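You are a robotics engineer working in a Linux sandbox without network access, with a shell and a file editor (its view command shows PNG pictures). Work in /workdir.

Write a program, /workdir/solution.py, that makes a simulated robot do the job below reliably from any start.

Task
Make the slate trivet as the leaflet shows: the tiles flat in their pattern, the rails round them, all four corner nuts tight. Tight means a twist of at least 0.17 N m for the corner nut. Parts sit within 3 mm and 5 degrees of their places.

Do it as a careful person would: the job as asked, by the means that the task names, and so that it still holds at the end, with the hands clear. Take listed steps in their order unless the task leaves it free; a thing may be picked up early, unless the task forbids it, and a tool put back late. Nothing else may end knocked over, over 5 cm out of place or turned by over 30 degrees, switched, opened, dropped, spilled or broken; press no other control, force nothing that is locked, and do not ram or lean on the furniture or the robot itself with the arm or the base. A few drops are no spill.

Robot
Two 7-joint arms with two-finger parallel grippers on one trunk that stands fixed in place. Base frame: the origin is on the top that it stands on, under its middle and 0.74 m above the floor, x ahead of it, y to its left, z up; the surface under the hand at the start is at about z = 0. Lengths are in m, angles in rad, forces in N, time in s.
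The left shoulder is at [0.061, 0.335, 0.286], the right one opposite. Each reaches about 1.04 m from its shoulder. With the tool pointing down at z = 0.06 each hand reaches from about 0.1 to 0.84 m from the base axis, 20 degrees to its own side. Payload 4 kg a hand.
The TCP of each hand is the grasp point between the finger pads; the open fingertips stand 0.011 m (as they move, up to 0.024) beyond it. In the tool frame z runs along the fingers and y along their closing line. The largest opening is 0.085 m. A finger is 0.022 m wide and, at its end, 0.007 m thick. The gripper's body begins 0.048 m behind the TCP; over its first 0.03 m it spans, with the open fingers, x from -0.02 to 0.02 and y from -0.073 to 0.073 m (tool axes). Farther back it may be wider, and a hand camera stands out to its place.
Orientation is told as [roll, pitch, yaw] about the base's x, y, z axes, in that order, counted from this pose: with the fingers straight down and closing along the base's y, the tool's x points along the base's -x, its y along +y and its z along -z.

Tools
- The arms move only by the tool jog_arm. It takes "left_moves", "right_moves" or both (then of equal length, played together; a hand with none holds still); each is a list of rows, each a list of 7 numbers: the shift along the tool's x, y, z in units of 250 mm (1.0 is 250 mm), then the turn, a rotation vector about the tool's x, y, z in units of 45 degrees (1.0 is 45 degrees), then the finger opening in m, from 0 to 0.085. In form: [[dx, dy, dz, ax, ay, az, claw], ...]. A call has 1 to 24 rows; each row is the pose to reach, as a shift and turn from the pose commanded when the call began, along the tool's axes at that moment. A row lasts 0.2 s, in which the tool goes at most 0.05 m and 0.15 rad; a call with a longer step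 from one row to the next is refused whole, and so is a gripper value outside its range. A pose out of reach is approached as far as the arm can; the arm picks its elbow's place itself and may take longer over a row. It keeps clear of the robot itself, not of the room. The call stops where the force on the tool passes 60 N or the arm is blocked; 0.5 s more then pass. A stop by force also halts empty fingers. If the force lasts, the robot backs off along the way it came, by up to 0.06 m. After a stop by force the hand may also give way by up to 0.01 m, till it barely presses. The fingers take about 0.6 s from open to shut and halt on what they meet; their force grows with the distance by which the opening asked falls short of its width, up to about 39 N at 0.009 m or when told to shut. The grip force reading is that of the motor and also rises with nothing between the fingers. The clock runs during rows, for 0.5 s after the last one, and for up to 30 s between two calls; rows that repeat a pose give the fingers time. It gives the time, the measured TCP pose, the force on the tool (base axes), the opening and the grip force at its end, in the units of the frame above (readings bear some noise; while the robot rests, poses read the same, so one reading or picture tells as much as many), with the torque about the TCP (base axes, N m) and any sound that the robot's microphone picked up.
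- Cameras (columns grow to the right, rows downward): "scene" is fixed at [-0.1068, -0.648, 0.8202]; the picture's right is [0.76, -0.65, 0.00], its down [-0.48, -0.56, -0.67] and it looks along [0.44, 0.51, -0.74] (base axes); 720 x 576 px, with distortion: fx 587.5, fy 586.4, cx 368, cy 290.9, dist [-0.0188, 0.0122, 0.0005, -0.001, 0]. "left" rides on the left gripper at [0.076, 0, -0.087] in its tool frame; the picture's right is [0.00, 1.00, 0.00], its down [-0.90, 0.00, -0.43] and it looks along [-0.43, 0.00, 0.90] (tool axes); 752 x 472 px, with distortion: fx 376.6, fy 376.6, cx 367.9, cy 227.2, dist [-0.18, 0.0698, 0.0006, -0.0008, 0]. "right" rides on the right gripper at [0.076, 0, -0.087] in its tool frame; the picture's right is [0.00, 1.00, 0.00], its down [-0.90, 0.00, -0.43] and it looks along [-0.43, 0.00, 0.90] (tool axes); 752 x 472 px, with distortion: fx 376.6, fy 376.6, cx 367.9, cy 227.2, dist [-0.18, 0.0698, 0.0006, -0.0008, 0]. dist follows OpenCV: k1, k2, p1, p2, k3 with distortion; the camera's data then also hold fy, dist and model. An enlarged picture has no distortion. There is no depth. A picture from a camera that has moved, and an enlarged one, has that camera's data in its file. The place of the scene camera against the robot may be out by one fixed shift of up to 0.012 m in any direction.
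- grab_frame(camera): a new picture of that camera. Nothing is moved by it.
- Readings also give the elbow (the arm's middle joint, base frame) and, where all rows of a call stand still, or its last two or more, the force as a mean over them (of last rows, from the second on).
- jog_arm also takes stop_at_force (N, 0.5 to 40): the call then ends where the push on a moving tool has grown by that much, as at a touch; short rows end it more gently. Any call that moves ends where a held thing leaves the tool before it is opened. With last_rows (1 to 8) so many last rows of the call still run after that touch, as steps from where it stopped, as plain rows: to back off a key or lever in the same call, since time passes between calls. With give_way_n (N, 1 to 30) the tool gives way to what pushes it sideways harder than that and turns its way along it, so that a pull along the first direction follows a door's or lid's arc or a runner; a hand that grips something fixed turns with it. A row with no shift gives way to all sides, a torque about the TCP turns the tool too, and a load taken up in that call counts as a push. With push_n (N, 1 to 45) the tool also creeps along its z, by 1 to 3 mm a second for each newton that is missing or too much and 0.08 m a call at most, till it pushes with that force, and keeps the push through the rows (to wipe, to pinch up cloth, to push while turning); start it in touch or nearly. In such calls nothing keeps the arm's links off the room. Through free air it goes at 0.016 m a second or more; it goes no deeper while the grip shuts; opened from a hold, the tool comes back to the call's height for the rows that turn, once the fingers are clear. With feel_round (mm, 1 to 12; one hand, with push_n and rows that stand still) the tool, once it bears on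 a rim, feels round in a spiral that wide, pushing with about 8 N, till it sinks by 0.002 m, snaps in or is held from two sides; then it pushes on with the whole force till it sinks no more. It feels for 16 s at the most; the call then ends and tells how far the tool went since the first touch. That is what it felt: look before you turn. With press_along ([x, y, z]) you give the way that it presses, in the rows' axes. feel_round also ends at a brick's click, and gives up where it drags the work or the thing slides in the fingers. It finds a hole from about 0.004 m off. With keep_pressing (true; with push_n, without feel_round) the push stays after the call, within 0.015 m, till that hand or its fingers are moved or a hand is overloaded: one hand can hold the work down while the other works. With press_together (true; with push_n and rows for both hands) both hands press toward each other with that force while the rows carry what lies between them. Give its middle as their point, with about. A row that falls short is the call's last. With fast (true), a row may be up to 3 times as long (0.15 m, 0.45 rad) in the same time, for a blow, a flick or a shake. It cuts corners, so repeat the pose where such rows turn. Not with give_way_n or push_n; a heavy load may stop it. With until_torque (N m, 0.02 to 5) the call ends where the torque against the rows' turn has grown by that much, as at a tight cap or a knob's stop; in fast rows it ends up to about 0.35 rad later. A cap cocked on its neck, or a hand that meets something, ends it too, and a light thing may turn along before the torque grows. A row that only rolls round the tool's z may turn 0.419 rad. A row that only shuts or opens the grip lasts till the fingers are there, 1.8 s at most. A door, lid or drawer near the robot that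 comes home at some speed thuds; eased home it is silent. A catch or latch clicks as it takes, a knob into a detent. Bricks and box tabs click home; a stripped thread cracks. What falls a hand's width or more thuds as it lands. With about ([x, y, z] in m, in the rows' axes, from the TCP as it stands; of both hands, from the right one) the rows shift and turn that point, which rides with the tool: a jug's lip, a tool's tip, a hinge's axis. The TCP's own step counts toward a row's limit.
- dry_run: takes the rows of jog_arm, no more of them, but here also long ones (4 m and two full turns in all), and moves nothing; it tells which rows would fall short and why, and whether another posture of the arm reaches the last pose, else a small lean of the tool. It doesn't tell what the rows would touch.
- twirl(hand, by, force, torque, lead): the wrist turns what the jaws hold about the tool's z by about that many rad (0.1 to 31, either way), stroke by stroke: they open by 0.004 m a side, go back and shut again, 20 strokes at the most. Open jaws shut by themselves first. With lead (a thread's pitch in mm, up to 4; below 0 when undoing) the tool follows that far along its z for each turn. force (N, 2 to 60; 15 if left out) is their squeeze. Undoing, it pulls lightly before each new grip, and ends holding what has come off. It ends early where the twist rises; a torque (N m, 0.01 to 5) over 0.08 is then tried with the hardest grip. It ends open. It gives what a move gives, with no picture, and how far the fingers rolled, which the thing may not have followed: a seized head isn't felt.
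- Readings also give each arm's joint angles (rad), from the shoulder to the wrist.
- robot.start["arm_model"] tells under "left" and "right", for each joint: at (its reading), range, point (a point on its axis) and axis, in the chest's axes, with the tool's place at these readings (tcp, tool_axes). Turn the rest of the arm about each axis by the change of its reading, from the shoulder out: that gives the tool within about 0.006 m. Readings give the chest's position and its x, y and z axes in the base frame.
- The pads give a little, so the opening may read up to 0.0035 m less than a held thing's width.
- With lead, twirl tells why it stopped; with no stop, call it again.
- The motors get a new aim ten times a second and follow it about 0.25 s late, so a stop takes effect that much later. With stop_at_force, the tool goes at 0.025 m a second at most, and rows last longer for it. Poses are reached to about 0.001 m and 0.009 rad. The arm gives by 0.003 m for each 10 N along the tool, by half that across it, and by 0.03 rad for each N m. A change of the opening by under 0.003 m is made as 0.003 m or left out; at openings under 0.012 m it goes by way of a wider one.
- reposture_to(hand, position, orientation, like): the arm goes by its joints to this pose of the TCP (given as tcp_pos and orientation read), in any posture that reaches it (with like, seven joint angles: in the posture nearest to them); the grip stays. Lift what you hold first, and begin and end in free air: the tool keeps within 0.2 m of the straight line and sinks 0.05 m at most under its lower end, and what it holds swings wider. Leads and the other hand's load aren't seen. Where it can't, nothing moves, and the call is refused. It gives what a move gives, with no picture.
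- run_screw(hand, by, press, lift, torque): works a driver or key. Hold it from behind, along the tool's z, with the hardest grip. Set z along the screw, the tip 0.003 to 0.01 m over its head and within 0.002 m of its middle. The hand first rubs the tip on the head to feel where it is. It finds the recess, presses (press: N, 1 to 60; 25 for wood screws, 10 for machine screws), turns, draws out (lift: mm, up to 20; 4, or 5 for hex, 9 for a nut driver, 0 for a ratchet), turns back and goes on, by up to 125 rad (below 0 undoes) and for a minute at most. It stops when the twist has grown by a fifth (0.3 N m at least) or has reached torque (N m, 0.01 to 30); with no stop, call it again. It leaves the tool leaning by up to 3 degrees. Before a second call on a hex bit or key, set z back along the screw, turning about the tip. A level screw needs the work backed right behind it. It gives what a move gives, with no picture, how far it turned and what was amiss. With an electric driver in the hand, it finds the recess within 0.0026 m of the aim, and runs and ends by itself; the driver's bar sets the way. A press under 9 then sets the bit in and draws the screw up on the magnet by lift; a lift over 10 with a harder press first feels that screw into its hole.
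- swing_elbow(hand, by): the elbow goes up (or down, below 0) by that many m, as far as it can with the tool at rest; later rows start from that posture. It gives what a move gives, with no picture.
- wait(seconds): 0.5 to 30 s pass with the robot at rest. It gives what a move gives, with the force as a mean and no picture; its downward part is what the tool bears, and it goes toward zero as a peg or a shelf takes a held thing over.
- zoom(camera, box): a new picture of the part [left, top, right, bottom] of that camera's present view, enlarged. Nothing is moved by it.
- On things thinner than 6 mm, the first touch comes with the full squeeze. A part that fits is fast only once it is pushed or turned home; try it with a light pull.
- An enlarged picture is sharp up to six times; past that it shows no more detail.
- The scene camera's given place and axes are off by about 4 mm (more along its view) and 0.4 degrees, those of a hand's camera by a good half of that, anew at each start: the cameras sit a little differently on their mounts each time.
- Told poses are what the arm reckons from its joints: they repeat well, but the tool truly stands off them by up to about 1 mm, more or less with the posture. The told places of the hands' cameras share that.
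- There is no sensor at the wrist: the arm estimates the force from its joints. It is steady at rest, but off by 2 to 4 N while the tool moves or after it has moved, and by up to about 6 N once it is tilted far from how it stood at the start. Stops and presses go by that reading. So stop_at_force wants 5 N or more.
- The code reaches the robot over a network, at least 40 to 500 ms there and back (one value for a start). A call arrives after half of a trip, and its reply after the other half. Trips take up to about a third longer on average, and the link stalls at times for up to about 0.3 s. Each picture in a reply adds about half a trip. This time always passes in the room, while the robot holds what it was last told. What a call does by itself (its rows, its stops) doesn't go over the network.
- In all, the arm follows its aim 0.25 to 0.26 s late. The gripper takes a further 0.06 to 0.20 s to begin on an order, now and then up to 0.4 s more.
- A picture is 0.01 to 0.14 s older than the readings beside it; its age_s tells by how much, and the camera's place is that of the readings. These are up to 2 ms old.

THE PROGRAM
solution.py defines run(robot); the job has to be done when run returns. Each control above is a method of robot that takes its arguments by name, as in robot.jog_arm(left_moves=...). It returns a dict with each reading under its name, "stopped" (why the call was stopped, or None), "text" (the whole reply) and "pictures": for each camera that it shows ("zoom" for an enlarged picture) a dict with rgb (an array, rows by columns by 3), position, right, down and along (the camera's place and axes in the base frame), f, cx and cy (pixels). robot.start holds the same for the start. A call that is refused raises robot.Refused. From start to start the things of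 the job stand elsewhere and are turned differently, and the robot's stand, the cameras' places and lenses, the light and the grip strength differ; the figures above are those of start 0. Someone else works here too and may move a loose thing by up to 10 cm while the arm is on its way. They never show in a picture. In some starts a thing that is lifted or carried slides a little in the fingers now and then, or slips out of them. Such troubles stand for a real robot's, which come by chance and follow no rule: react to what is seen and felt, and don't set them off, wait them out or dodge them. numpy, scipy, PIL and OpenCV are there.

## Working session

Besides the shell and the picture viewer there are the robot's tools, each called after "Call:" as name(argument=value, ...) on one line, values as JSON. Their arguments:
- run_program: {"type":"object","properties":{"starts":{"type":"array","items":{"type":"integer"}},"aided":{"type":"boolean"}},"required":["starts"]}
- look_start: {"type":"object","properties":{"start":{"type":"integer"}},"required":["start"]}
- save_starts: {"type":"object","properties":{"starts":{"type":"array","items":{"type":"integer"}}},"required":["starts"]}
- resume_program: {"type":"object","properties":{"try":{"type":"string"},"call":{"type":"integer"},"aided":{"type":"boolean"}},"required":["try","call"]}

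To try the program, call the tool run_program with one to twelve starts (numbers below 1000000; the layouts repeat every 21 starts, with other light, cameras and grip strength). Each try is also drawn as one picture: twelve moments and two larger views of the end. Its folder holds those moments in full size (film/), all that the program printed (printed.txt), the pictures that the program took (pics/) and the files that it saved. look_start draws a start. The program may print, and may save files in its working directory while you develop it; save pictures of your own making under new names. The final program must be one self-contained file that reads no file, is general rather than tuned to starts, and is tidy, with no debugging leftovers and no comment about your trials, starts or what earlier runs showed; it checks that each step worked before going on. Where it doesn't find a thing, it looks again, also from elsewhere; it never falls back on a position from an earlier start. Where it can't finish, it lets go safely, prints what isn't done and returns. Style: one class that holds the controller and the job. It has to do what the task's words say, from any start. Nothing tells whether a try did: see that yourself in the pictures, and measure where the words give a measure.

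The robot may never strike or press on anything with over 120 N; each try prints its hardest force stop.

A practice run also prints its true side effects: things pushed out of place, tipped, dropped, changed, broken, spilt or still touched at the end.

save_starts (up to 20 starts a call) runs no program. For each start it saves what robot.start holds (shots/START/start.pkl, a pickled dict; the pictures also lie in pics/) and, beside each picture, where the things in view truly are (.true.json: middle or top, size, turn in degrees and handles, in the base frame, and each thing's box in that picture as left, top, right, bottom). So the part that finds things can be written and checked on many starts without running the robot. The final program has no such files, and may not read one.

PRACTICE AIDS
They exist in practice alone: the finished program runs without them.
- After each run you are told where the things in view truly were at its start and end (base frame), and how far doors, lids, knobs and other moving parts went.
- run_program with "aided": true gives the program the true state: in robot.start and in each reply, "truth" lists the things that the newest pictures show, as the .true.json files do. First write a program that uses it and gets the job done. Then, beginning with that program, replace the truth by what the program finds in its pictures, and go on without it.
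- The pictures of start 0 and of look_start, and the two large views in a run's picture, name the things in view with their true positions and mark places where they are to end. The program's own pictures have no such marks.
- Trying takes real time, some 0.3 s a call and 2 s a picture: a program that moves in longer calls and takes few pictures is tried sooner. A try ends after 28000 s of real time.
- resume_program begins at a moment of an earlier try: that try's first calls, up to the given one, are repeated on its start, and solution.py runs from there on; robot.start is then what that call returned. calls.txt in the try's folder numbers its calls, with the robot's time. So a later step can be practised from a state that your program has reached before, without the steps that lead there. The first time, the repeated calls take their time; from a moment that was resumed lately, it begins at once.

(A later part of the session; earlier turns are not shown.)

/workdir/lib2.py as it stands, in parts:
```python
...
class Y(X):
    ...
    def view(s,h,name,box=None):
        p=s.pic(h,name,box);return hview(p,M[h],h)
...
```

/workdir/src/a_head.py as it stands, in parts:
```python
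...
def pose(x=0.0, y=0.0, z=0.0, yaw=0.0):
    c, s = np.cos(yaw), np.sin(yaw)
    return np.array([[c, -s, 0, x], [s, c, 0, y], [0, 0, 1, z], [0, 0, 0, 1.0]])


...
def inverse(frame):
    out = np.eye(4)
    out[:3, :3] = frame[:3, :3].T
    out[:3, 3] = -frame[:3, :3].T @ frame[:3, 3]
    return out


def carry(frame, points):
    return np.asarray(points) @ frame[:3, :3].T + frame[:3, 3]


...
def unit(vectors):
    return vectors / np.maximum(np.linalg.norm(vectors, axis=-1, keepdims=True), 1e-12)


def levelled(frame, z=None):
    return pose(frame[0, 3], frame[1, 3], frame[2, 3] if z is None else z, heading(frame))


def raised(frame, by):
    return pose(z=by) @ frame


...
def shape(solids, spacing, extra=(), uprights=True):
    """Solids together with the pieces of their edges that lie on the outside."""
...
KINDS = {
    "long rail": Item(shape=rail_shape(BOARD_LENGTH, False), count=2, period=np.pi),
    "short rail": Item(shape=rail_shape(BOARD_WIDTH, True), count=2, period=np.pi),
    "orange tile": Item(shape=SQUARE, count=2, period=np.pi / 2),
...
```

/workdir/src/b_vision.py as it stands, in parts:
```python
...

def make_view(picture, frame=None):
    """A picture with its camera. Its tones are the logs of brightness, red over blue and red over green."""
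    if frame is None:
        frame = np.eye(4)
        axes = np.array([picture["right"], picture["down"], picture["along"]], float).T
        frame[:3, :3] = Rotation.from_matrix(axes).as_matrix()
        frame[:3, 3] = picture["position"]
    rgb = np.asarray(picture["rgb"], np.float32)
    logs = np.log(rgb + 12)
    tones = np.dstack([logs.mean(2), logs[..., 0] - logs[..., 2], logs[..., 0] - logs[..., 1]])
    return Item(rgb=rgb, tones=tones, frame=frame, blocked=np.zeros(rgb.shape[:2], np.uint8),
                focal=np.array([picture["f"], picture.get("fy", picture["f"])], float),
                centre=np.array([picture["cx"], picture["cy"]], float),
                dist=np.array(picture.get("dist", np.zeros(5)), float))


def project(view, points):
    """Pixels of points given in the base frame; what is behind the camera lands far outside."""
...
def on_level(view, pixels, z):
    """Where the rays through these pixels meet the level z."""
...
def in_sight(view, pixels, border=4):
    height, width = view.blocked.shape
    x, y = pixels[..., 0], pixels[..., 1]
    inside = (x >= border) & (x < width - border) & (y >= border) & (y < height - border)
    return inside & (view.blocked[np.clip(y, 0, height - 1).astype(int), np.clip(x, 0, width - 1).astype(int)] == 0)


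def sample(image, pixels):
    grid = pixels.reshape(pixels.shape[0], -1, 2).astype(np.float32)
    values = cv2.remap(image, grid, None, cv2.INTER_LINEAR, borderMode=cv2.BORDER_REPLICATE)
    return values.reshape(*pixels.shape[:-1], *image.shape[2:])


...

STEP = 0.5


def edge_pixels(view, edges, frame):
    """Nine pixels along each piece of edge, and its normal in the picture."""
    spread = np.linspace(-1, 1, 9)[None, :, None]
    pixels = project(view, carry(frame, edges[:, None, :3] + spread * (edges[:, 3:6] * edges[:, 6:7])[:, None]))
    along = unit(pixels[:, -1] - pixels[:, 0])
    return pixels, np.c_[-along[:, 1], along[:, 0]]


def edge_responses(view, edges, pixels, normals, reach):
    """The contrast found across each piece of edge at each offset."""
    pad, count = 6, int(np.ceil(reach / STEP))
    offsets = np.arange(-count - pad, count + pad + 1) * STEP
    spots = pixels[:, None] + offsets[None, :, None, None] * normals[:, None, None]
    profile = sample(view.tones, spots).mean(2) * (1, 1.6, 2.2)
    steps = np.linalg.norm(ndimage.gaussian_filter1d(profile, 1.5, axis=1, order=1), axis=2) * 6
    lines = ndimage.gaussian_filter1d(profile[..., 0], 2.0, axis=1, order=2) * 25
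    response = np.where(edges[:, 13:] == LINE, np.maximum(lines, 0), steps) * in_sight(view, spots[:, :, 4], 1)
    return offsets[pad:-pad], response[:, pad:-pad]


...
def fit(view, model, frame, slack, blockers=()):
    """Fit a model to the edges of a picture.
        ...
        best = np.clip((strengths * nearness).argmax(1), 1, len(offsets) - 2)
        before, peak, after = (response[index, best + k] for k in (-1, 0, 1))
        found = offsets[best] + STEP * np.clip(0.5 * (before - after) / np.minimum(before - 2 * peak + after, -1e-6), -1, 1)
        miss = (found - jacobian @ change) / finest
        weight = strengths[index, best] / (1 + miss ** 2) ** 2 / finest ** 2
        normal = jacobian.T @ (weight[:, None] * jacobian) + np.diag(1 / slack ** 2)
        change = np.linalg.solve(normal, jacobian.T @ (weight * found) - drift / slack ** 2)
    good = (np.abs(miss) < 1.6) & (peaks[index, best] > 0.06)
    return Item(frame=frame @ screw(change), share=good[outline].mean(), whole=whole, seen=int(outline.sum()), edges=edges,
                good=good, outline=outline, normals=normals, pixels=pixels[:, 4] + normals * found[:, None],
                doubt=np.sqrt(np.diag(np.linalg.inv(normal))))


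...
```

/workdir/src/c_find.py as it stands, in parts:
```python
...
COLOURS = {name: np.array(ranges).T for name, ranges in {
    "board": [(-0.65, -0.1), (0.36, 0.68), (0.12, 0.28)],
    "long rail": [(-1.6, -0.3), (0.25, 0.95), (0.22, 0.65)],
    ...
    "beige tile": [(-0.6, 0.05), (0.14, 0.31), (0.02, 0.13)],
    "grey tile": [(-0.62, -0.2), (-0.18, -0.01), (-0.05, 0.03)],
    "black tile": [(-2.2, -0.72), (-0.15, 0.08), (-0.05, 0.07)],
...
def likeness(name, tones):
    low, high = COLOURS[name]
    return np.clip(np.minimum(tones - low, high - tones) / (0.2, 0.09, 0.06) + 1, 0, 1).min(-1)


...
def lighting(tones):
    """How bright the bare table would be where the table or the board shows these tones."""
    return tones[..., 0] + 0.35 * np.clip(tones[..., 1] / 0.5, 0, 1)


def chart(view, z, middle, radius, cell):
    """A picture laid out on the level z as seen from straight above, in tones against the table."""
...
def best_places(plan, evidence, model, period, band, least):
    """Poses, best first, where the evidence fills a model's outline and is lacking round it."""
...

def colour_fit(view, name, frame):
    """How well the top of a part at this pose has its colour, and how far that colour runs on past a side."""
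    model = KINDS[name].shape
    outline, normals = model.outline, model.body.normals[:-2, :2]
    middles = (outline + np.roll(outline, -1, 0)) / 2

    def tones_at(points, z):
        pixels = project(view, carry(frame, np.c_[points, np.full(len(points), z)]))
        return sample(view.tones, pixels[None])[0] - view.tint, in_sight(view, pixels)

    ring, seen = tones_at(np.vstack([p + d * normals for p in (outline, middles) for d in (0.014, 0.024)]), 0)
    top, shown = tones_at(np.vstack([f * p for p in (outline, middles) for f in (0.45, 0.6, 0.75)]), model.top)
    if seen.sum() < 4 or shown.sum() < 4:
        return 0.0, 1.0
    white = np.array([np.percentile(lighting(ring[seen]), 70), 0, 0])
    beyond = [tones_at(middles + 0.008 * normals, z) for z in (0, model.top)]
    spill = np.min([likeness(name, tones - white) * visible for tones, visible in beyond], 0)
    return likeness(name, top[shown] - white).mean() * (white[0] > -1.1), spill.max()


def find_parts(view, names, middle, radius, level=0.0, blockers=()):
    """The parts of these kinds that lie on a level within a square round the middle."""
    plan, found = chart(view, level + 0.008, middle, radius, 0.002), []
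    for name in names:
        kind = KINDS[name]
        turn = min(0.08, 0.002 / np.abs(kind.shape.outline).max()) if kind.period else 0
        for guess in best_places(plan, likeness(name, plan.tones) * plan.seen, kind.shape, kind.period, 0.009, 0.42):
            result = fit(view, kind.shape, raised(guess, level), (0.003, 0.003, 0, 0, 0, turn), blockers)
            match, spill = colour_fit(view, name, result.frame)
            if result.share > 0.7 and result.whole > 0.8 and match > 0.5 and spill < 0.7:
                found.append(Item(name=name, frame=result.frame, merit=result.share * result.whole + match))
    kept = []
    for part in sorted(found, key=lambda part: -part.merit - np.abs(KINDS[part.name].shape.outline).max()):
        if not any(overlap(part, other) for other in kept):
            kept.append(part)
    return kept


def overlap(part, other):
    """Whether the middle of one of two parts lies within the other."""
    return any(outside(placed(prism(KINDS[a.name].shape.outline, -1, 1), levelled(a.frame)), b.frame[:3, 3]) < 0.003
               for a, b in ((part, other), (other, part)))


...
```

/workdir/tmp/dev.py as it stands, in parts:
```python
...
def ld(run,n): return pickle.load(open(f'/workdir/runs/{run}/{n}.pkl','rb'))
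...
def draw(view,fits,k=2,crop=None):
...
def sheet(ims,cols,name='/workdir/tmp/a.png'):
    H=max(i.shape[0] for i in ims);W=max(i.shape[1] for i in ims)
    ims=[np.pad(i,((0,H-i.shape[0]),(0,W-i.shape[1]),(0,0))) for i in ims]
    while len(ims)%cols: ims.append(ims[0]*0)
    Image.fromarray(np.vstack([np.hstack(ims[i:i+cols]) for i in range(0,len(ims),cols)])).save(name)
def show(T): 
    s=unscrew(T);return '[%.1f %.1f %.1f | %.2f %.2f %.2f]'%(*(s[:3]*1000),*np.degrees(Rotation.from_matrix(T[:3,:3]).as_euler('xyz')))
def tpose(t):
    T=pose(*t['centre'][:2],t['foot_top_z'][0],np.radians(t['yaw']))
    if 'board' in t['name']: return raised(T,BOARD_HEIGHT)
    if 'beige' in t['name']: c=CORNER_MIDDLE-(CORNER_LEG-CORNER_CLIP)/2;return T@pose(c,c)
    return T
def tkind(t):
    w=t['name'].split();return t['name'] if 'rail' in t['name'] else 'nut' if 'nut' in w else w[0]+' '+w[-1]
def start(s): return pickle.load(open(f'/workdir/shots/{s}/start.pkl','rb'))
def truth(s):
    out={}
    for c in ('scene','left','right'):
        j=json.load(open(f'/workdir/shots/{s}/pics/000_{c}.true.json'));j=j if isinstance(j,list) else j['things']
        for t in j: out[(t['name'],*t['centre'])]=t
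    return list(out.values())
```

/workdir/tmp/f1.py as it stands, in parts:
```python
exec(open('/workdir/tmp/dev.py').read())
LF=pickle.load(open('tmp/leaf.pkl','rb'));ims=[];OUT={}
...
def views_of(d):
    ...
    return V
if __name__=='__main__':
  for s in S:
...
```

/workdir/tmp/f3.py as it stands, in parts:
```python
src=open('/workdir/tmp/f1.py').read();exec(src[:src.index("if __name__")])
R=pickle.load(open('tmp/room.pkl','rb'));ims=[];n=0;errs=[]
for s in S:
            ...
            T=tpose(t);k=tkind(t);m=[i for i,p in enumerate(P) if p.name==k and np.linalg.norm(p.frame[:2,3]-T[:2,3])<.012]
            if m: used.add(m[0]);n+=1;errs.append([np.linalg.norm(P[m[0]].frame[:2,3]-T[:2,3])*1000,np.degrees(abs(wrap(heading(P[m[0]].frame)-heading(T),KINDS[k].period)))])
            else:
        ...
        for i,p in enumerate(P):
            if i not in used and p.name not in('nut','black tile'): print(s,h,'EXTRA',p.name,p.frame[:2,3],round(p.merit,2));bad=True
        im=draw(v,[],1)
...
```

View /workdir/tmp/a.png

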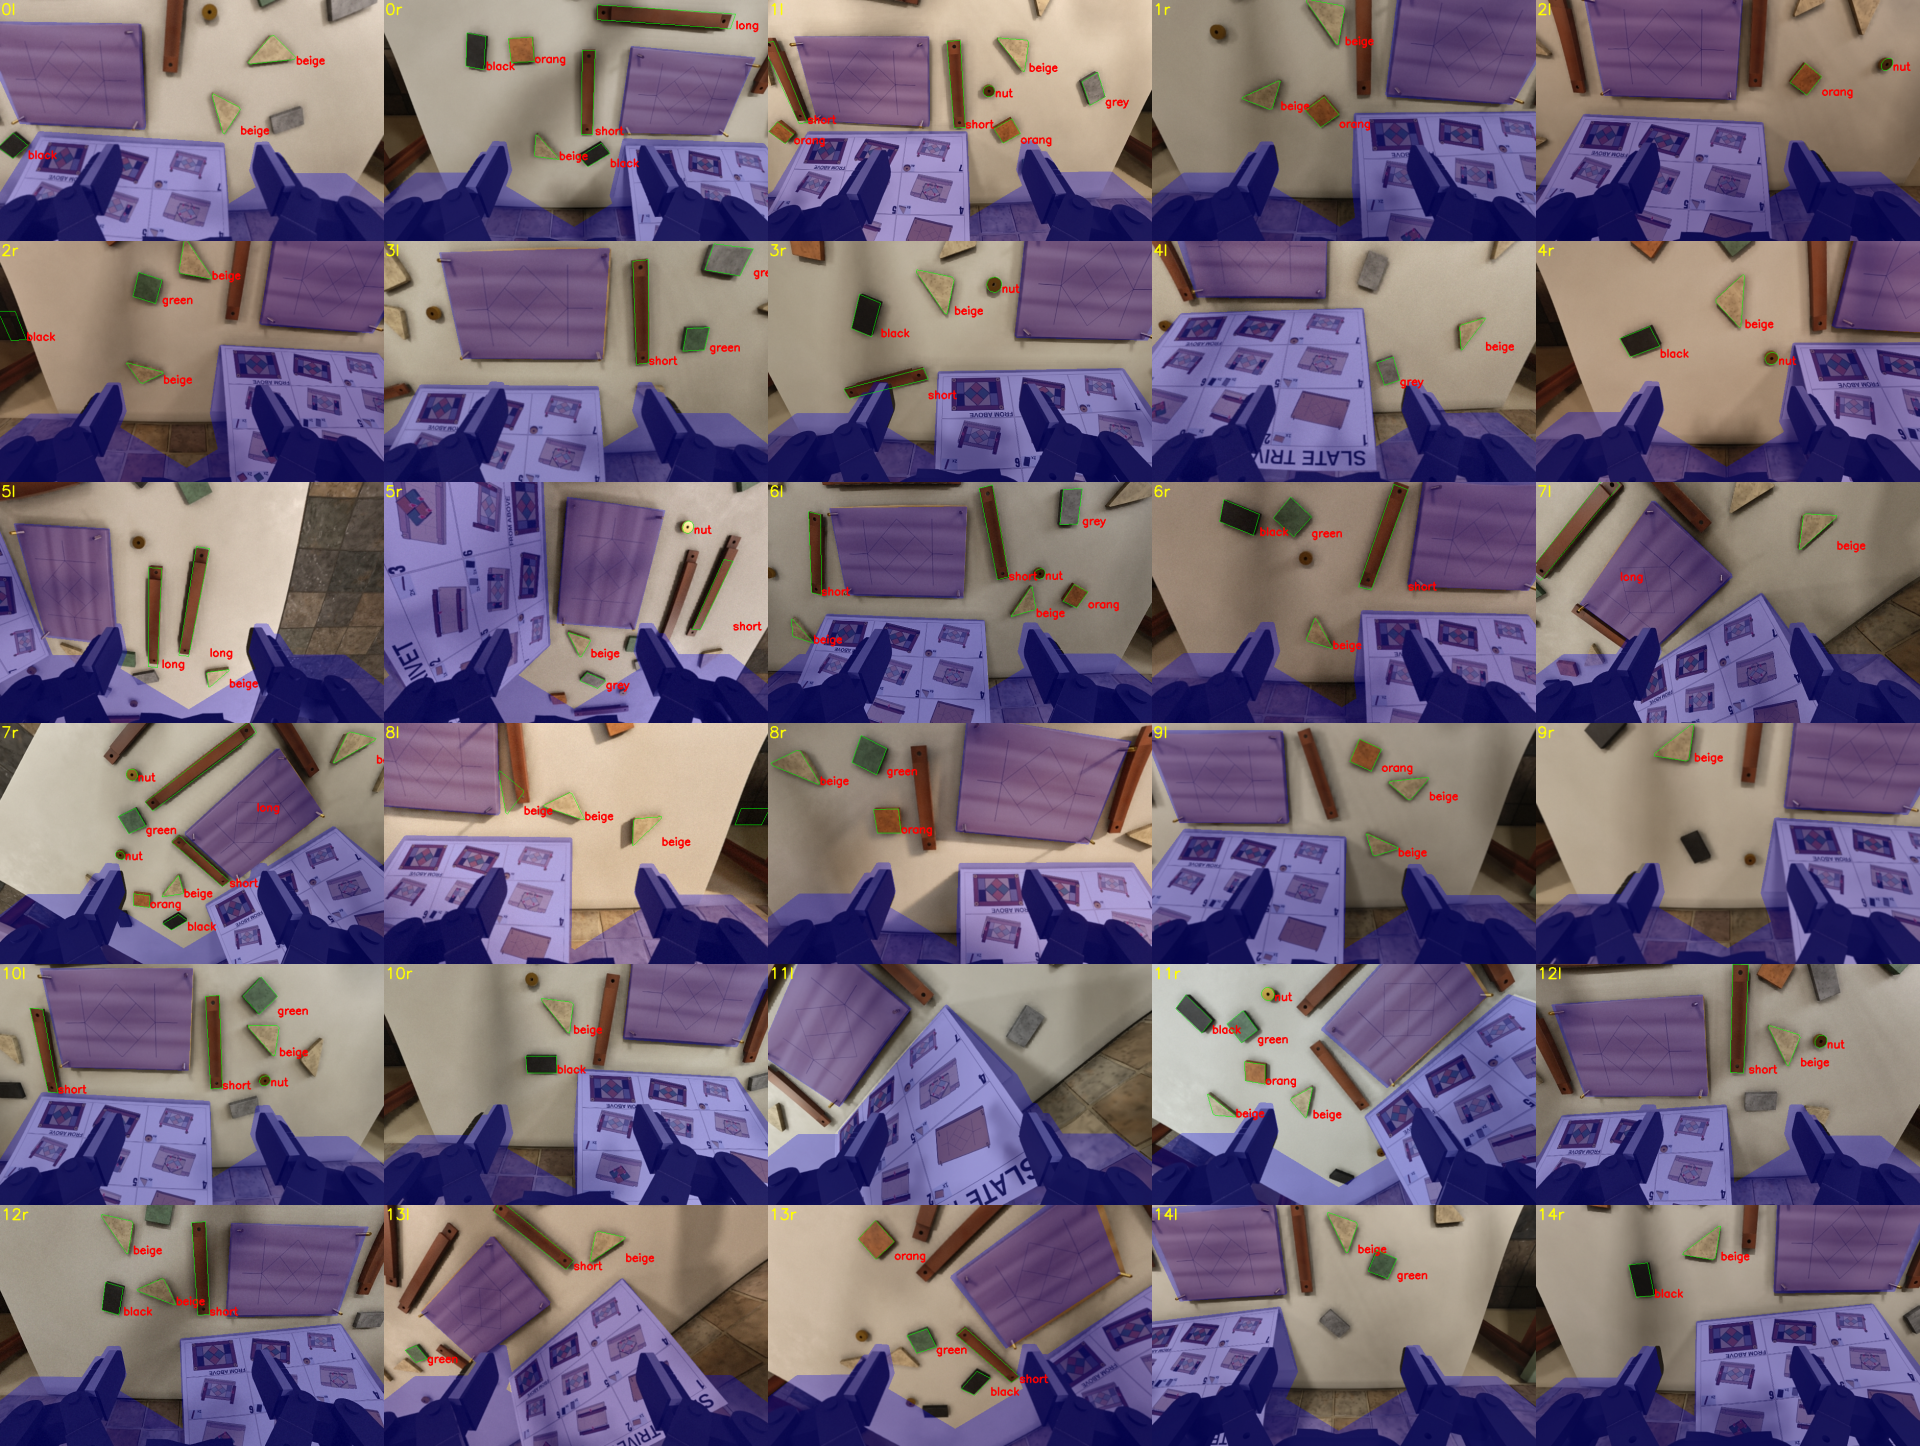

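```bash
cd /workdir; cat > tmp/f4.py <<'E'
src=open('/workdir/tmp/f1.py').read();exec(src[:src.index("if __name__")])
ims=[]
def crop(v,r,size=110,k=3):
    c=project(v,r.frame[:3,3]).astype(int);x=int(np.clip(c[0]-size//2,0,752-size));y=int(np.clip(c[1]-size//2,0,472-size));return draw(v,[r],k,(x,y,x+size,y+size))
for s,h,k,p in ((8,1,'short rail',(.467,-.106)),(9,0,'short rail',(.452,.22)),(10,1,'short rail',(.473,-.171)),(11,1,'short rail',(.583,-.261)),(15,0,'long rail',(.463,.066)),(22,0,'short rail',(.458,.197))):
    v=views_of(start(s))[h];T=[tpose(t) for t in truth(s) if np.linalg.norm(np.array(t['centre'][:2])-p)<.01][0]
    r=fit(v,KINDS[k].shape,T,(.003,.003,0,0,0,.03));print(s,show(inverse(T)@r.frame),r.share);ims.append(crop(v,r,220,2))
for s,h,px in ((0,0,(209,13)),(1,1,(66,32)),(3,0,(49,72)),(5,0,(138,60)),(6,1,(153,76)),(9,1,(214,136)),(10,1,(148,16)),(13,1,(95,131)),(5,1,(303,44)),(11,1,(117,30))):
    v=views_of(start(s))[h];c=on_level(v,[np.array(px)*752/384],.008)[0];r=fit(v,NUT,pose(*c[:2]),(.003,.003,0,0,0,0))
    C=chart(v,.008,c,.1,.002);m=(np.linalg.norm(C.points[...,:2]-r.frame[:2,3],axis=2)<.011)
    print(s,round(r.share,2),r.whole,np.round(colour_fit(v,'nut',r.frame),2),np.percentile(C.tones[m],[10,50,90],axis=0).T.round(2).tolist());ims.append(crop(v,r,55,8))
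sheet(ims,4)
E
python tmp/f4.py
```

```text
8 [2.6 0.9 0.0 | -0.00 -0.00 -0.23] 0.5058823529411764
9 [-0.8 -4.8 -0.0 | 0.00 -0.00 -0.34] 0.5119047619047619
10 [-1.8 -4.6 -0.0 | 0.00 0.00 0.52] 0.6190476190476191
11 [1.2 3.3 0.0 | 0.00 0.00 0.55] 0.5930232558139535
15 [1.9 -0.6 -0.0 | 0.00 0.00 -0.45] 0.5217391304347826
22 [3.1 1.1 -0.0 | -0.00 -0.00 -0.11] 0.5647058823529412
0 0.56 1.0 [1. 0.] [[-1.11, -0.96, -0.89], [0.88, 1.08, 1.14], [0.25, 0.26, 0.28]]
1 0.61 1.0 [1. 0.] [[-1.27, -1.05, -1.01], [0.9, 1.02, 1.05], [0.28, 0.29, 0.31]]
3 0.64 1.0 [1. 0.] [[-1.52, -1.2, -1.12], [0.96, 1.04, 1.09], [0.31, 0.34, 0.36]]
5 0.69 1.0 [1. 0.] [[-1.5, -1.28, -1.2], [0.84, 1.01, 1.07], [0.3, 0.32, 0.34]]
6 0.47 1.0 [1. 0.] [[-1.29, -1.11, -1.05], [0.84, 0.98, 1.08], [0.31, 0.33, 0.35]]
9 0.53 1.0 [0.95 0.  ] [[-1.37, -1.2, -1.02], [0.88, 0.98, 1.05], [0.29, 0.37, 0.38]]
10 0.56 1.0 [1. 0.] [[-1.07, -0.98, -0.92], [0.84, 1.03, 1.08], [0.24, 0.27, 0.29]]
13 0.69 1.0 [1. 0.] [[-1.12, -0.92, -0.83], [0.92, 1.0, 1.06], [0.24, 0.25, 0.28]]
5 0.81 1.0 [0.76 0.  ] [[-0.55, -0.3, -0.16], [0.23, 0.41, 0.54], [-0.01, 0.04, 0.08]]
11 1.0 1.0 [1. 0.] [[-0.67, -0.42, -0.35], [0.79, 0.82, 0.89], [0.15, 0.16, 0.18]]
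```

View /workdir/tmp/a.png

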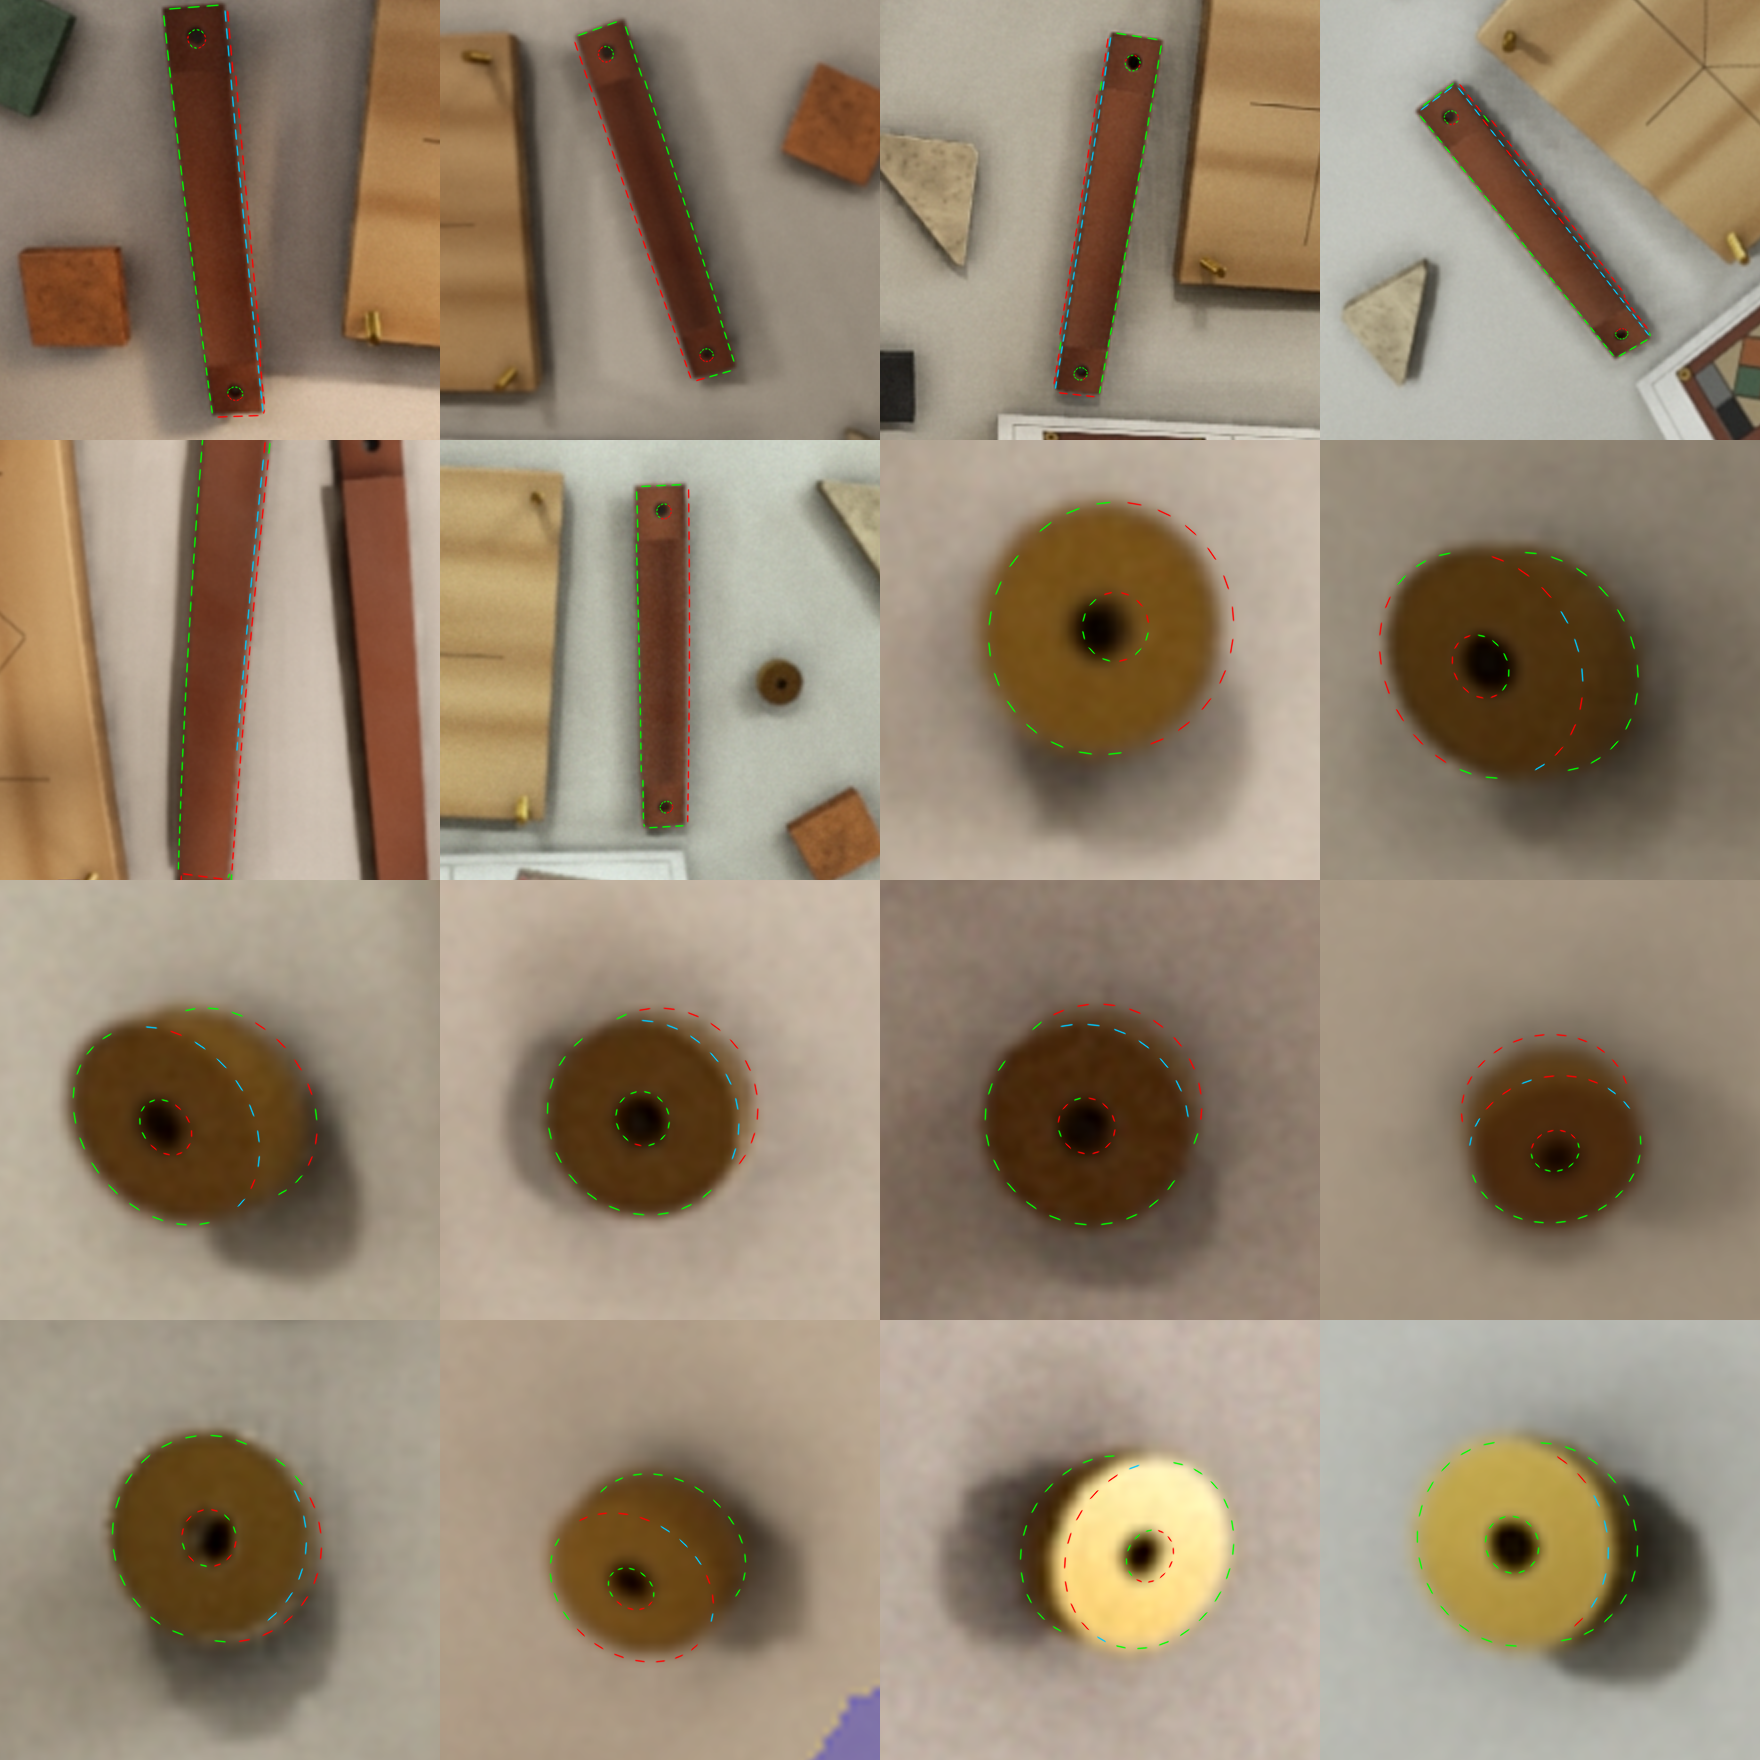

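```bash
cd /workdir; cat > tmp/f5.py <<'E'
src=open('/workdir/tmp/f1.py').read();exec(src[:src.index("if __name__")])
P=1
def edge_responses(view, edges, pixels, normals, reach):
    pad, count = 8, int(np.ceil(reach / STEP))
    offsets = np.arange(-count - pad, count + pad + 1) * STEP
    spots = pixels[:, None] + offsets[None, :, None, None] * normals[:, None, None]
    profile = ((sample(view.rgb, spots)+12)**P).mean(2)
    level = ndimage.uniform_filter1d(ndimage.maximum_filter1d(profile, 17, axis=1),3,axis=1)*P
    slopes = ndimage.gaussian_filter1d(profile, 1.5, axis=1, order=1)/level
    steps = np.linalg.norm(slopes@np.array([[1/3,1.6,2.2],[1/3,0,-2.2],[1/3,-1.6,0]]), axis=2) * 7
    lines = (ndimage.gaussian_filter1d(profile, 2.0, axis=1, order=2)/level).mean(2) * 25
    response = np.where(edges[:, 13:] == LINE, np.maximum(lines, 0), steps) * in_sight(view, spots[:, :, 4], 1)
    return offsets[pad:-pad], response[:, pad:-pad]
D=[(views_of(start(s))[:2],truth(s)) for s in S]
for P in (.3,1,1.6,2.2):
    out={}
    for V,TR in D:
        for v in V:
            for t in TR:
                if 'board' in t['name']: continue
                k=tkind(t);r=fit(v,KINDS[k].shape,tpose(t),(.003,.003,0,0,0,.03))
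                if r.whole<.95 or unit(v.frame[:3,3]-r.frame[:3,3])[2]<.7: continue
                px=project(v,carry(r.frame,r.edges[:,:3]));sel=r.outline&(r.edges[:,13]==EDGE)&(r.edges[:,9]!=0)
                nn=project(v,carry(r.frame,r.edges[:,:3]+.001*r.edges[:,10:13]))-px
                m=((r.pixels-px)*r.normals).sum(1)*np.sign((nn*r.normals).sum(1));sel&=np.abs(m)<2.5
                out.setdefault(k.split()[-1] if 'rail' in k else k,[]).append([m[sel].mean(),r.share])
    print(P,{k:(np.mean(x,0).round(2).tolist(),np.std(np.array(x)[:,0]).round(2).item()) for k,x in out.items()})
E
python tmp/f5.py
```

```text
0.3 {'beige tile': ([-0.01, 0.97], 0.19), 'grey tile': ([-0.02, 0.97], 0.17), 'rail': ([-0.36, 0.8], 0.27), 'orange tile': ([-0.09, 0.96], 0.18), 'black tile': ([-0.22, 0.91], 0.25), 'green tile': ([-0.08, 0.99], 0.14)}
1 {'beige tile': ([-0.03, 0.97], 0.21), 'grey tile': ([-0.01, 0.97], 0.17), 'rail': ([-0.22, 0.88], 0.24), 'orange tile': ([-0.05, 0.97], 0.25), 'black tile': ([-0.08, 0.93], 0.32), 'green tile': ([0.01, 1.0], 0.15)}
1.6 {'beige tile': ([-0.05, 0.96], 0.21), 'grey tile': ([-0.0, 0.97], 0.17), 'rail': ([-0.15, 0.92], 0.23), 'orange tile': ([0.03, 0.97], 0.22), 'black tile': ([0.03, 0.94], 0.34), 'green tile': ([0.04, 0.99], 0.18)}
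2.2 {'beige tile': ([-0.06, 0.96], 0.21), 'grey tile': ([0.03, 0.97], 0.16), 'rail': ([-0.05, 0.91], 0.23), 'orange tile': ([0.09, 0.96], 0.22), 'black tile': ([0.13, 0.94], 0.35), 'green tile': ([0.08, 0.98], 0.2)}
```

```bash
cd /workdir; python - <<'E'
p='/workdir/src/b_vision.py';s=open(p).read()
a=s.index("    pad, count = 6,");b=s.index("    response = np.where(edges")
s=s[:a]+'''    pad, count = 8, int(np.ceil(reach / STEP))
    offsets = np.arange(-count - pad, count + pad + 1) * STEP
    spots = pixels[:, None] + offsets[None, :, None, None] * normals[:, None, None]
    profile = sample(view.light, spots).mean(2)
    level = ndimage.uniform_filter1d(ndimage.maximum_filter1d(profile, 2 * pad + 1, axis=1), 3, axis=1)
    slopes = ndimage.gaussian_filter1d(profile, 1.5, axis=1, order=1) / level
    steps = 4 * np.linalg.norm(slopes @ TONE_MIX * (1, 1.6, 2.2), axis=2)
    lines = 14 * (ndimage.gaussian_filter1d(profile, 2.0, axis=1, order=2) / level).mean(2)
'''+s[b:]
s=s.replace('''    rgb = np.asarray(picture["rgb"], np.float32)
    logs = np.log(rgb + 12)
    tones = np.dstack([logs.mean(2), logs[..., 0] - logs[..., 2], logs[..., 0] - logs[..., 1]])
    return Item(rgb=rgb, tones=tones, frame=frame, blocked=np.zeros(rgb.shape[:2], np.uint8),''','''    rgb = np.asarray(picture["rgb"], np.float32) + 12
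    return Item(light=rgb ** 1.8, tones=np.log(rgb) @ TONE_MIX, frame=frame, blocked=np.zeros(rgb.shape[:2], np.uint8),''')
s=s.replace('''def make_view(picture, frame=None):
    """A picture with its camera. Its tones are the logs of brightness, red over blue and red over green."""''','''# Tones are the logs of brightness, of red over blue and of red over green.
TONE_MIX = np.array([[1 / 3, 1, 1], [1 / 3, 0, -1], [1 / 3, -1, 0]], np.float32)
STEP = 0.5


def make_view(picture, frame=None):
    """A picture with its camera."""''')
s=s.replace("STEP = 0.5\n\n\ndef edge_pixels","def edge_pixels")
open(p,'w').write(s)
p='/workdir/tmp/dev.py';s=open(p).read()
s=s.replace("def ld(","_mv=make_view\ndef make_view(p,frame=None):\n    v=_mv(p,frame);v.rgb=np.asarray(p['rgb'],np.float32);return v\ndef ld(")
open(p,'w').write(s)
p='/workdir/src/c_find.py';s=open(p).read()
s=s.replace('"grey tile": [(-0.62, -0.2), (-0.18, -0.01), (-0.05, 0.03)]','"grey tile": [(-0.62, -0.2), (-0.18, -0.045), (-0.05, 0.03)]')
s=s.replace("/ (0.2, 0.09, 0.06) + 1","/ (0.2, 0.065, 0.05) + 1")
a=s.index("def colour_fit");b=s.index("def overlap")
s=s[:a]+'''def colour_fit(view, name, frame):
    """How well a part's top has its colour, how far that runs on past a side, and how bare its surroundings are."""
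    model = KINDS[name].shape
    outline, normals = model.outline, model.body.normals[:-2, :2]
    middles = (outline + np.roll(outline, -1, 0)) / 2

    def tones_at(points, z):
        pixels = project(view, carry(frame, np.c_[points, np.full(len(points), z)]))
        return sample(view.tones, pixels[None])[0] - view.tint, in_sight(view, pixels)

    ring, seen = tones_at(np.vstack([p + d * normals for p in (outline, middles) for d in (0.014, 0.024)]), 0)
    top, shown = tones_at(np.vstack([f * p for p in (outline, middles) for f in (0.45, 0.6, 0.75)]), model.top)
    if seen.sum() < 4 or shown.sum() < 4:
        return 0.0, 1.0, 0.0
    white = np.array([np.percentile(lighting(ring[seen]), 70), 0, 0])
    bare = np.maximum(likeness("table", ring[seen] - white), likeness("board", ring[seen] - white))
    beyond = [tones_at(middles + 0.008 * normals, z) for z in (0, model.top)]
    spill = np.min([likeness(name, tones - white) * visible for tones, visible in beyond], 0)
    return likeness(name, top[shown] - white).mean(), spill.max(), bare.mean() * (white[0] > -0.9)


def find_parts(view, names, middle, radius, level=0.0, blockers=()):
    """The parts of these kinds that lie on a level within a square round the middle."""
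    plan, found = chart(view, level + 0.008, middle, radius, 0.002), []
    for name in names:
        kind = KINDS[name]
        size = np.abs(kind.shape.outline).max()
        slack = (0.003, 0.003, 0.0005, 0, 0, min(0.08, 0.002 / size) if kind.period else 0)
        for guess in best_places(plan, likeness(name, plan.tones) * plan.seen, kind.shape, kind.period, 0.009, 0.42):
            result = fit(view, kind.shape, raised(guess, level), slack, blockers)
            match, spill, bare = colour_fit(view, name, result.frame)
            if result.share > 0.65 and result.whole > 0.85 and match > 0.5 and bare > 0.5:
                found.append(Item(name=name, frame=levelled(result.frame, level), share=result.share,
                                  merit=result.share * result.whole + match - 0.5 * spill + 5 * size))
    kept = []
    for part in sorted(found, key=lambda part: -part.merit):
        if not any(overlap(part, other) for other in kept):
            kept.append(part)
    return kept


'''+s[b:]
s=s.replace('''    "board": [(-0.65''','''    "table": [(-0.5, 0.25), (-0.08, 0.1), (-0.05, 0.05)],
    "board": [(-0.65''')
open(p,'w').write(s)
E
python tmp/f3.py; python tmp/t3.py | tail -22
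```

```text
5 left EXTRA beige tile [0.6214 0.5723] 1.57
5 left EXTRA beige tile [0.2967 0.5222] 1.55
7 left EXTRA short rail [ 0.345  -0.2776] 1.62
8 left EXTRA beige tile [0.503  0.2554] 1.42
13 left MISS green tile [ 0.6   -0.367] 0.59 1.0 [0.84 1.   0.87] el 0.62
13 left MISS beige tile [ 0.6501 -0.4219] 1.0 1.0 [1.   0.   0.88] el 0.57
13 left EXTRA green tile [ 0.6005 -0.3802] 2.12
18 left MISS green tile [ 0.822 -0.467] 1.0 0.91 [1.   0.   0.99] el 0.54
18 right EXTRA short rail [ 0.7718 -0.8671] 1.76
26 left EXTRA beige tile [0.666  0.5841] 1.36
36 left EXTRA beige tile [0.6711 0.4957] 1.53
36 left EXTRA beige tile [0.5213 0.4144] 1.36
36 left EXTRA beige tile [0.5688 0.4145] 1.17
167 [[ 2.9224  0.2958]
 [ 6.1951  0.8443]
 [11.6567  1.2864]] 3.043708324432373
d6 [-0.9 0.0 -0.0 | 0.00 0.00 -1.03] 1.0 0.018
d7 [1.0 -1.0 0.0 | -0.00 0.00 -0.65] 1.0 0.017
[458.3 511.8 -0.0 | 0.00 -0.00 -56.05] 0.8823529411764706
hyp apex leg tip [-0.1216  0.0447 -0.      0.0469] 0.25256832637278565
n1 0.012 0.012 [465.7 265.9 0.0 | -0.00 -0.00 -0.00] 0.53
n1 0.012 0.013 [466.5 266.0 0.0 | 0.00 -0.00 -0.00] 0.67
n1 0.012 0.014 [465.1 265.8 -0.0 | 0.00 -0.00 -0.00] 0.72
n1 0.0125 0.012 [465.6 266.2 -0.0 | 0.00 0.00 -0.00] 0.89
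n1 0.0125 0.013 [465.6 266.2 0.0 | -0.00 0.00 0.00] 0.92
n1 0.0125 0.014 [465.6 265.4 0.0 | 0.00 0.00 -0.00] 0.78
n1 0.013 0.012 [465.7 266.1 -0.0 | 0.00 0.00 0.00] 0.81
n1 0.013 0.013 [465.7 265.5 -0.0 | -0.00 -0.00 0.00] 0.81
n1 0.013 0.014 [465.7 264.9 -0.0 | -0.00 -0.00 0.00] 0.81
n1z 0.012 0.012 [465.7 266.3 0.0 | -0.00 0.00 -0.00] 0.89
n1z 0.012 0.013 [465.5 266.3 0.0 | 0.00 0.00 0.00] 1.0
n1z 0.012 0.014 [465.7 266.0 -0.0 | 0.00 0.00 0.00] 1.0
n1z 0.0125 0.012 [465.8 266.6 0.0 | 0.00 -0.00 -0.00] 1.0
n1z 0.0125 0.013 [465.8 266.0 -0.0 | 0.00 0.00 -0.00] 0.83
n1z 0.0125 0.014 [465.8 265.5 -0.0 | 0.00 -0.00 0.00] 0.83
n1z 0.013 0.012 [465.8 267.1 -0.0 | 0.00 0.00 -0.00] 0.94
n1z 0.013 0.013 [465.7 267.2 0.0 | -0.00 -0.00 -0.00] 0.94
n1z 0.013 0.014 [465.7 267.2 0.0 | -0.00 0.00 -0.00] 1.0
```

```bash
cd /workdir; python - <<'E'
p='/workdir/src/c_find.py';s=open(p).read()
s=s.replace("share=result.share,\n","share=result.share,dbg=(result.share,result.whole,match,spill,bare,result.contrast),\n")
open(p,'w').write(s)
p='/workdir/src/b_vision.py';s=open(p).read()
s=s.replace("whole=whole, seen","whole=whole, contrast=np.median(peak[outline]), seen")
open(p,'w').write(s)
p='/workdir/tmp/f3.py';s=open(p).read()
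s=s.replace("if m: used.add(m[0]);","if m: G.setdefault(k,[]).append(P[m[0]].dbg);used.add(m[0]);").replace("ims=[];n=0","G={};ims=[];n=0")
s=s.replace("if i not in used and p.name not in('nut','black tile'): print(s,h,'EXTRA',p.name,p.frame[:2,3],round(p.merit,2));bad=True","if i not in used and p.name=='nut': G.setdefault('nut',[]).append(p.dbg)\n            elif i not in used: print(s,h,'EXTRA',p.name,p.frame[:2,3],np.round(p.dbg,2))")
s+="for k,g in G.items(): print(k,len(g),np.percentile(g,0,axis=0).round(2),np.percentile(g,10,axis=0).round(2),np.percentile(g,90,axis=0).round(2))\n"
open(p,'w').write(s)
E
python tmp/f3.py
```

```text
0 right EXTRA black tile [ 0.6173 -0.3156] [1.   1.   1.   0.   1.   0.62]
3 right EXTRA black tile [ 0.4928 -0.3923] [1.   1.   1.   0.   1.   0.67]
4 right EXTRA black tile [ 0.543  -0.7017] [1.  1.  1.  0.  1.  0.6]
5 left EXTRA beige tile [0.6214 0.5723] [0.87 1.   0.95 0.92 0.52 0.19]
5 left EXTRA beige tile [0.2967 0.5222] [0.69 1.   0.8  0.3  0.65 0.09]
6 right EXTRA black tile [ 0.4106 -0.4399] [1.   1.   0.93 0.66 1.   0.5 ]
7 left EXTRA short rail [ 0.345  -0.2776] [0.65 0.93 1.   0.94 0.65 0.4 ]
7 right EXTRA black tile [ 0.7875 -0.3149] [1.   1.   1.   0.   1.   0.73]
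8 left EXTRA beige tile [0.503  0.2554] [0.74 0.92 0.61 0.15 0.83 0.17]
9 right EXTRA black tile [ 0.6391 -0.3189] [1.   1.   1.   0.   1.   0.48]
10 right EXTRA black tile [ 0.5643 -0.3142] [1.   1.   1.   0.   1.   0.59]
13 left MISS green tile [ 0.6   -0.367] 0.59 1.0 [0.84 1.   0.87] el 0.62
13 left MISS beige tile [ 0.6501 -0.4219] 1.0 1.0 [1.   0.   0.88] el 0.57
13 left EXTRA green tile [ 0.6005 -0.3802] [1.   1.   1.   0.   0.94 0.4 ]
18 left MISS green tile [ 0.822 -0.467] 1.0 0.91 [1.   0.   0.99] el 0.54
18 left EXTRA black tile [ 0.724  -0.3342] [1.   1.   1.   0.   1.   0.48]
18 right EXTRA black tile [ 0.7275 -0.3353] [1.  1.  1.  0.  1.  0.6]
18 right EXTRA short rail [ 0.7718 -0.8671] [0.84 0.98 0.96 1.   0.52 0.25]
21 left EXTRA black tile [ 0.6125 -0.3164] [1.   1.   0.97 0.22 0.87 0.64]
21 right EXTRA black tile [ 0.6136 -0.3187] [1.   1.   0.99 0.   1.   0.64]
26 left EXTRA beige tile [0.666  0.5841] [0.79 1.   0.86 1.   0.63 0.23]
28 left EXTRA black tile [ 0.7765 -0.3069] [0.76 0.92 0.99 1.   0.86 0.34]
36 left EXTRA beige tile [0.6711 0.4957] [0.82 1.   1.   1.   0.66 0.2 ]
36 left EXTRA beige tile [0.5213 0.4144] [0.77 1.   0.83 0.9  0.51 0.2 ]
36 left EXTRA beige tile [0.5688 0.4145] [0.74 1.   0.71 0.97 0.56 0.29]
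167 [[ 2.9224  0.2958]
 [ 6.1951  0.8443]
 [11.6567  1.2864]] 3.085392475128174
beige tile 60 [0.77 0.86 0.95 0.   0.61 0.23] [0.85 1.   1.   0.   0.99 0.27] [1.   1.   1.   0.21 1.   0.38]
grey tile 15 [0.83 1.   0.8  0.   0.94 0.19] [0.94 1.   0.89 0.   0.96 0.22] [1.   1.   1.   0.28 1.   0.42]
nut 46 [0.69 0.89 0.58 0.   0.5  0.12] [0.72 1.   0.91 0.   0.67 0.2 ] [1.   1.   1.   1.   1.   0.72]
long rail 16 [0.76 0.97 0.64 0.   0.88 0.52] [0.8  0.99 0.92 0.   0.93 0.53] [0.98 1.   1.   0.   1.   0.63]
short rail 26 [0.71 0.87 0.99 0.   0.79 0.49] [0.84 0.94 1.   0.   0.89 0.54] [0.99 1.   1.   0.   1.   0.75]
orange tile 21 [0.78 0.91 0.97 0.   0.86 0.6 ] [0.91 1.   0.99 0.   0.93 0.64] [1.   1.   1.   0.   1.   0.84]
black tile 12 [0.71 1.   0.99 0.   0.9  0.43] [0.86 1.   0.99 0.   1.   0.5 ] [1.   1.   1.   0.   1.   0.65]
green tile 17 [0.76 0.91 0.97 0.   0.88 0.35] [0.94 1.   1.   0.   1.   0.36] [1.   1.   1.   0.   1.   0.47]
```

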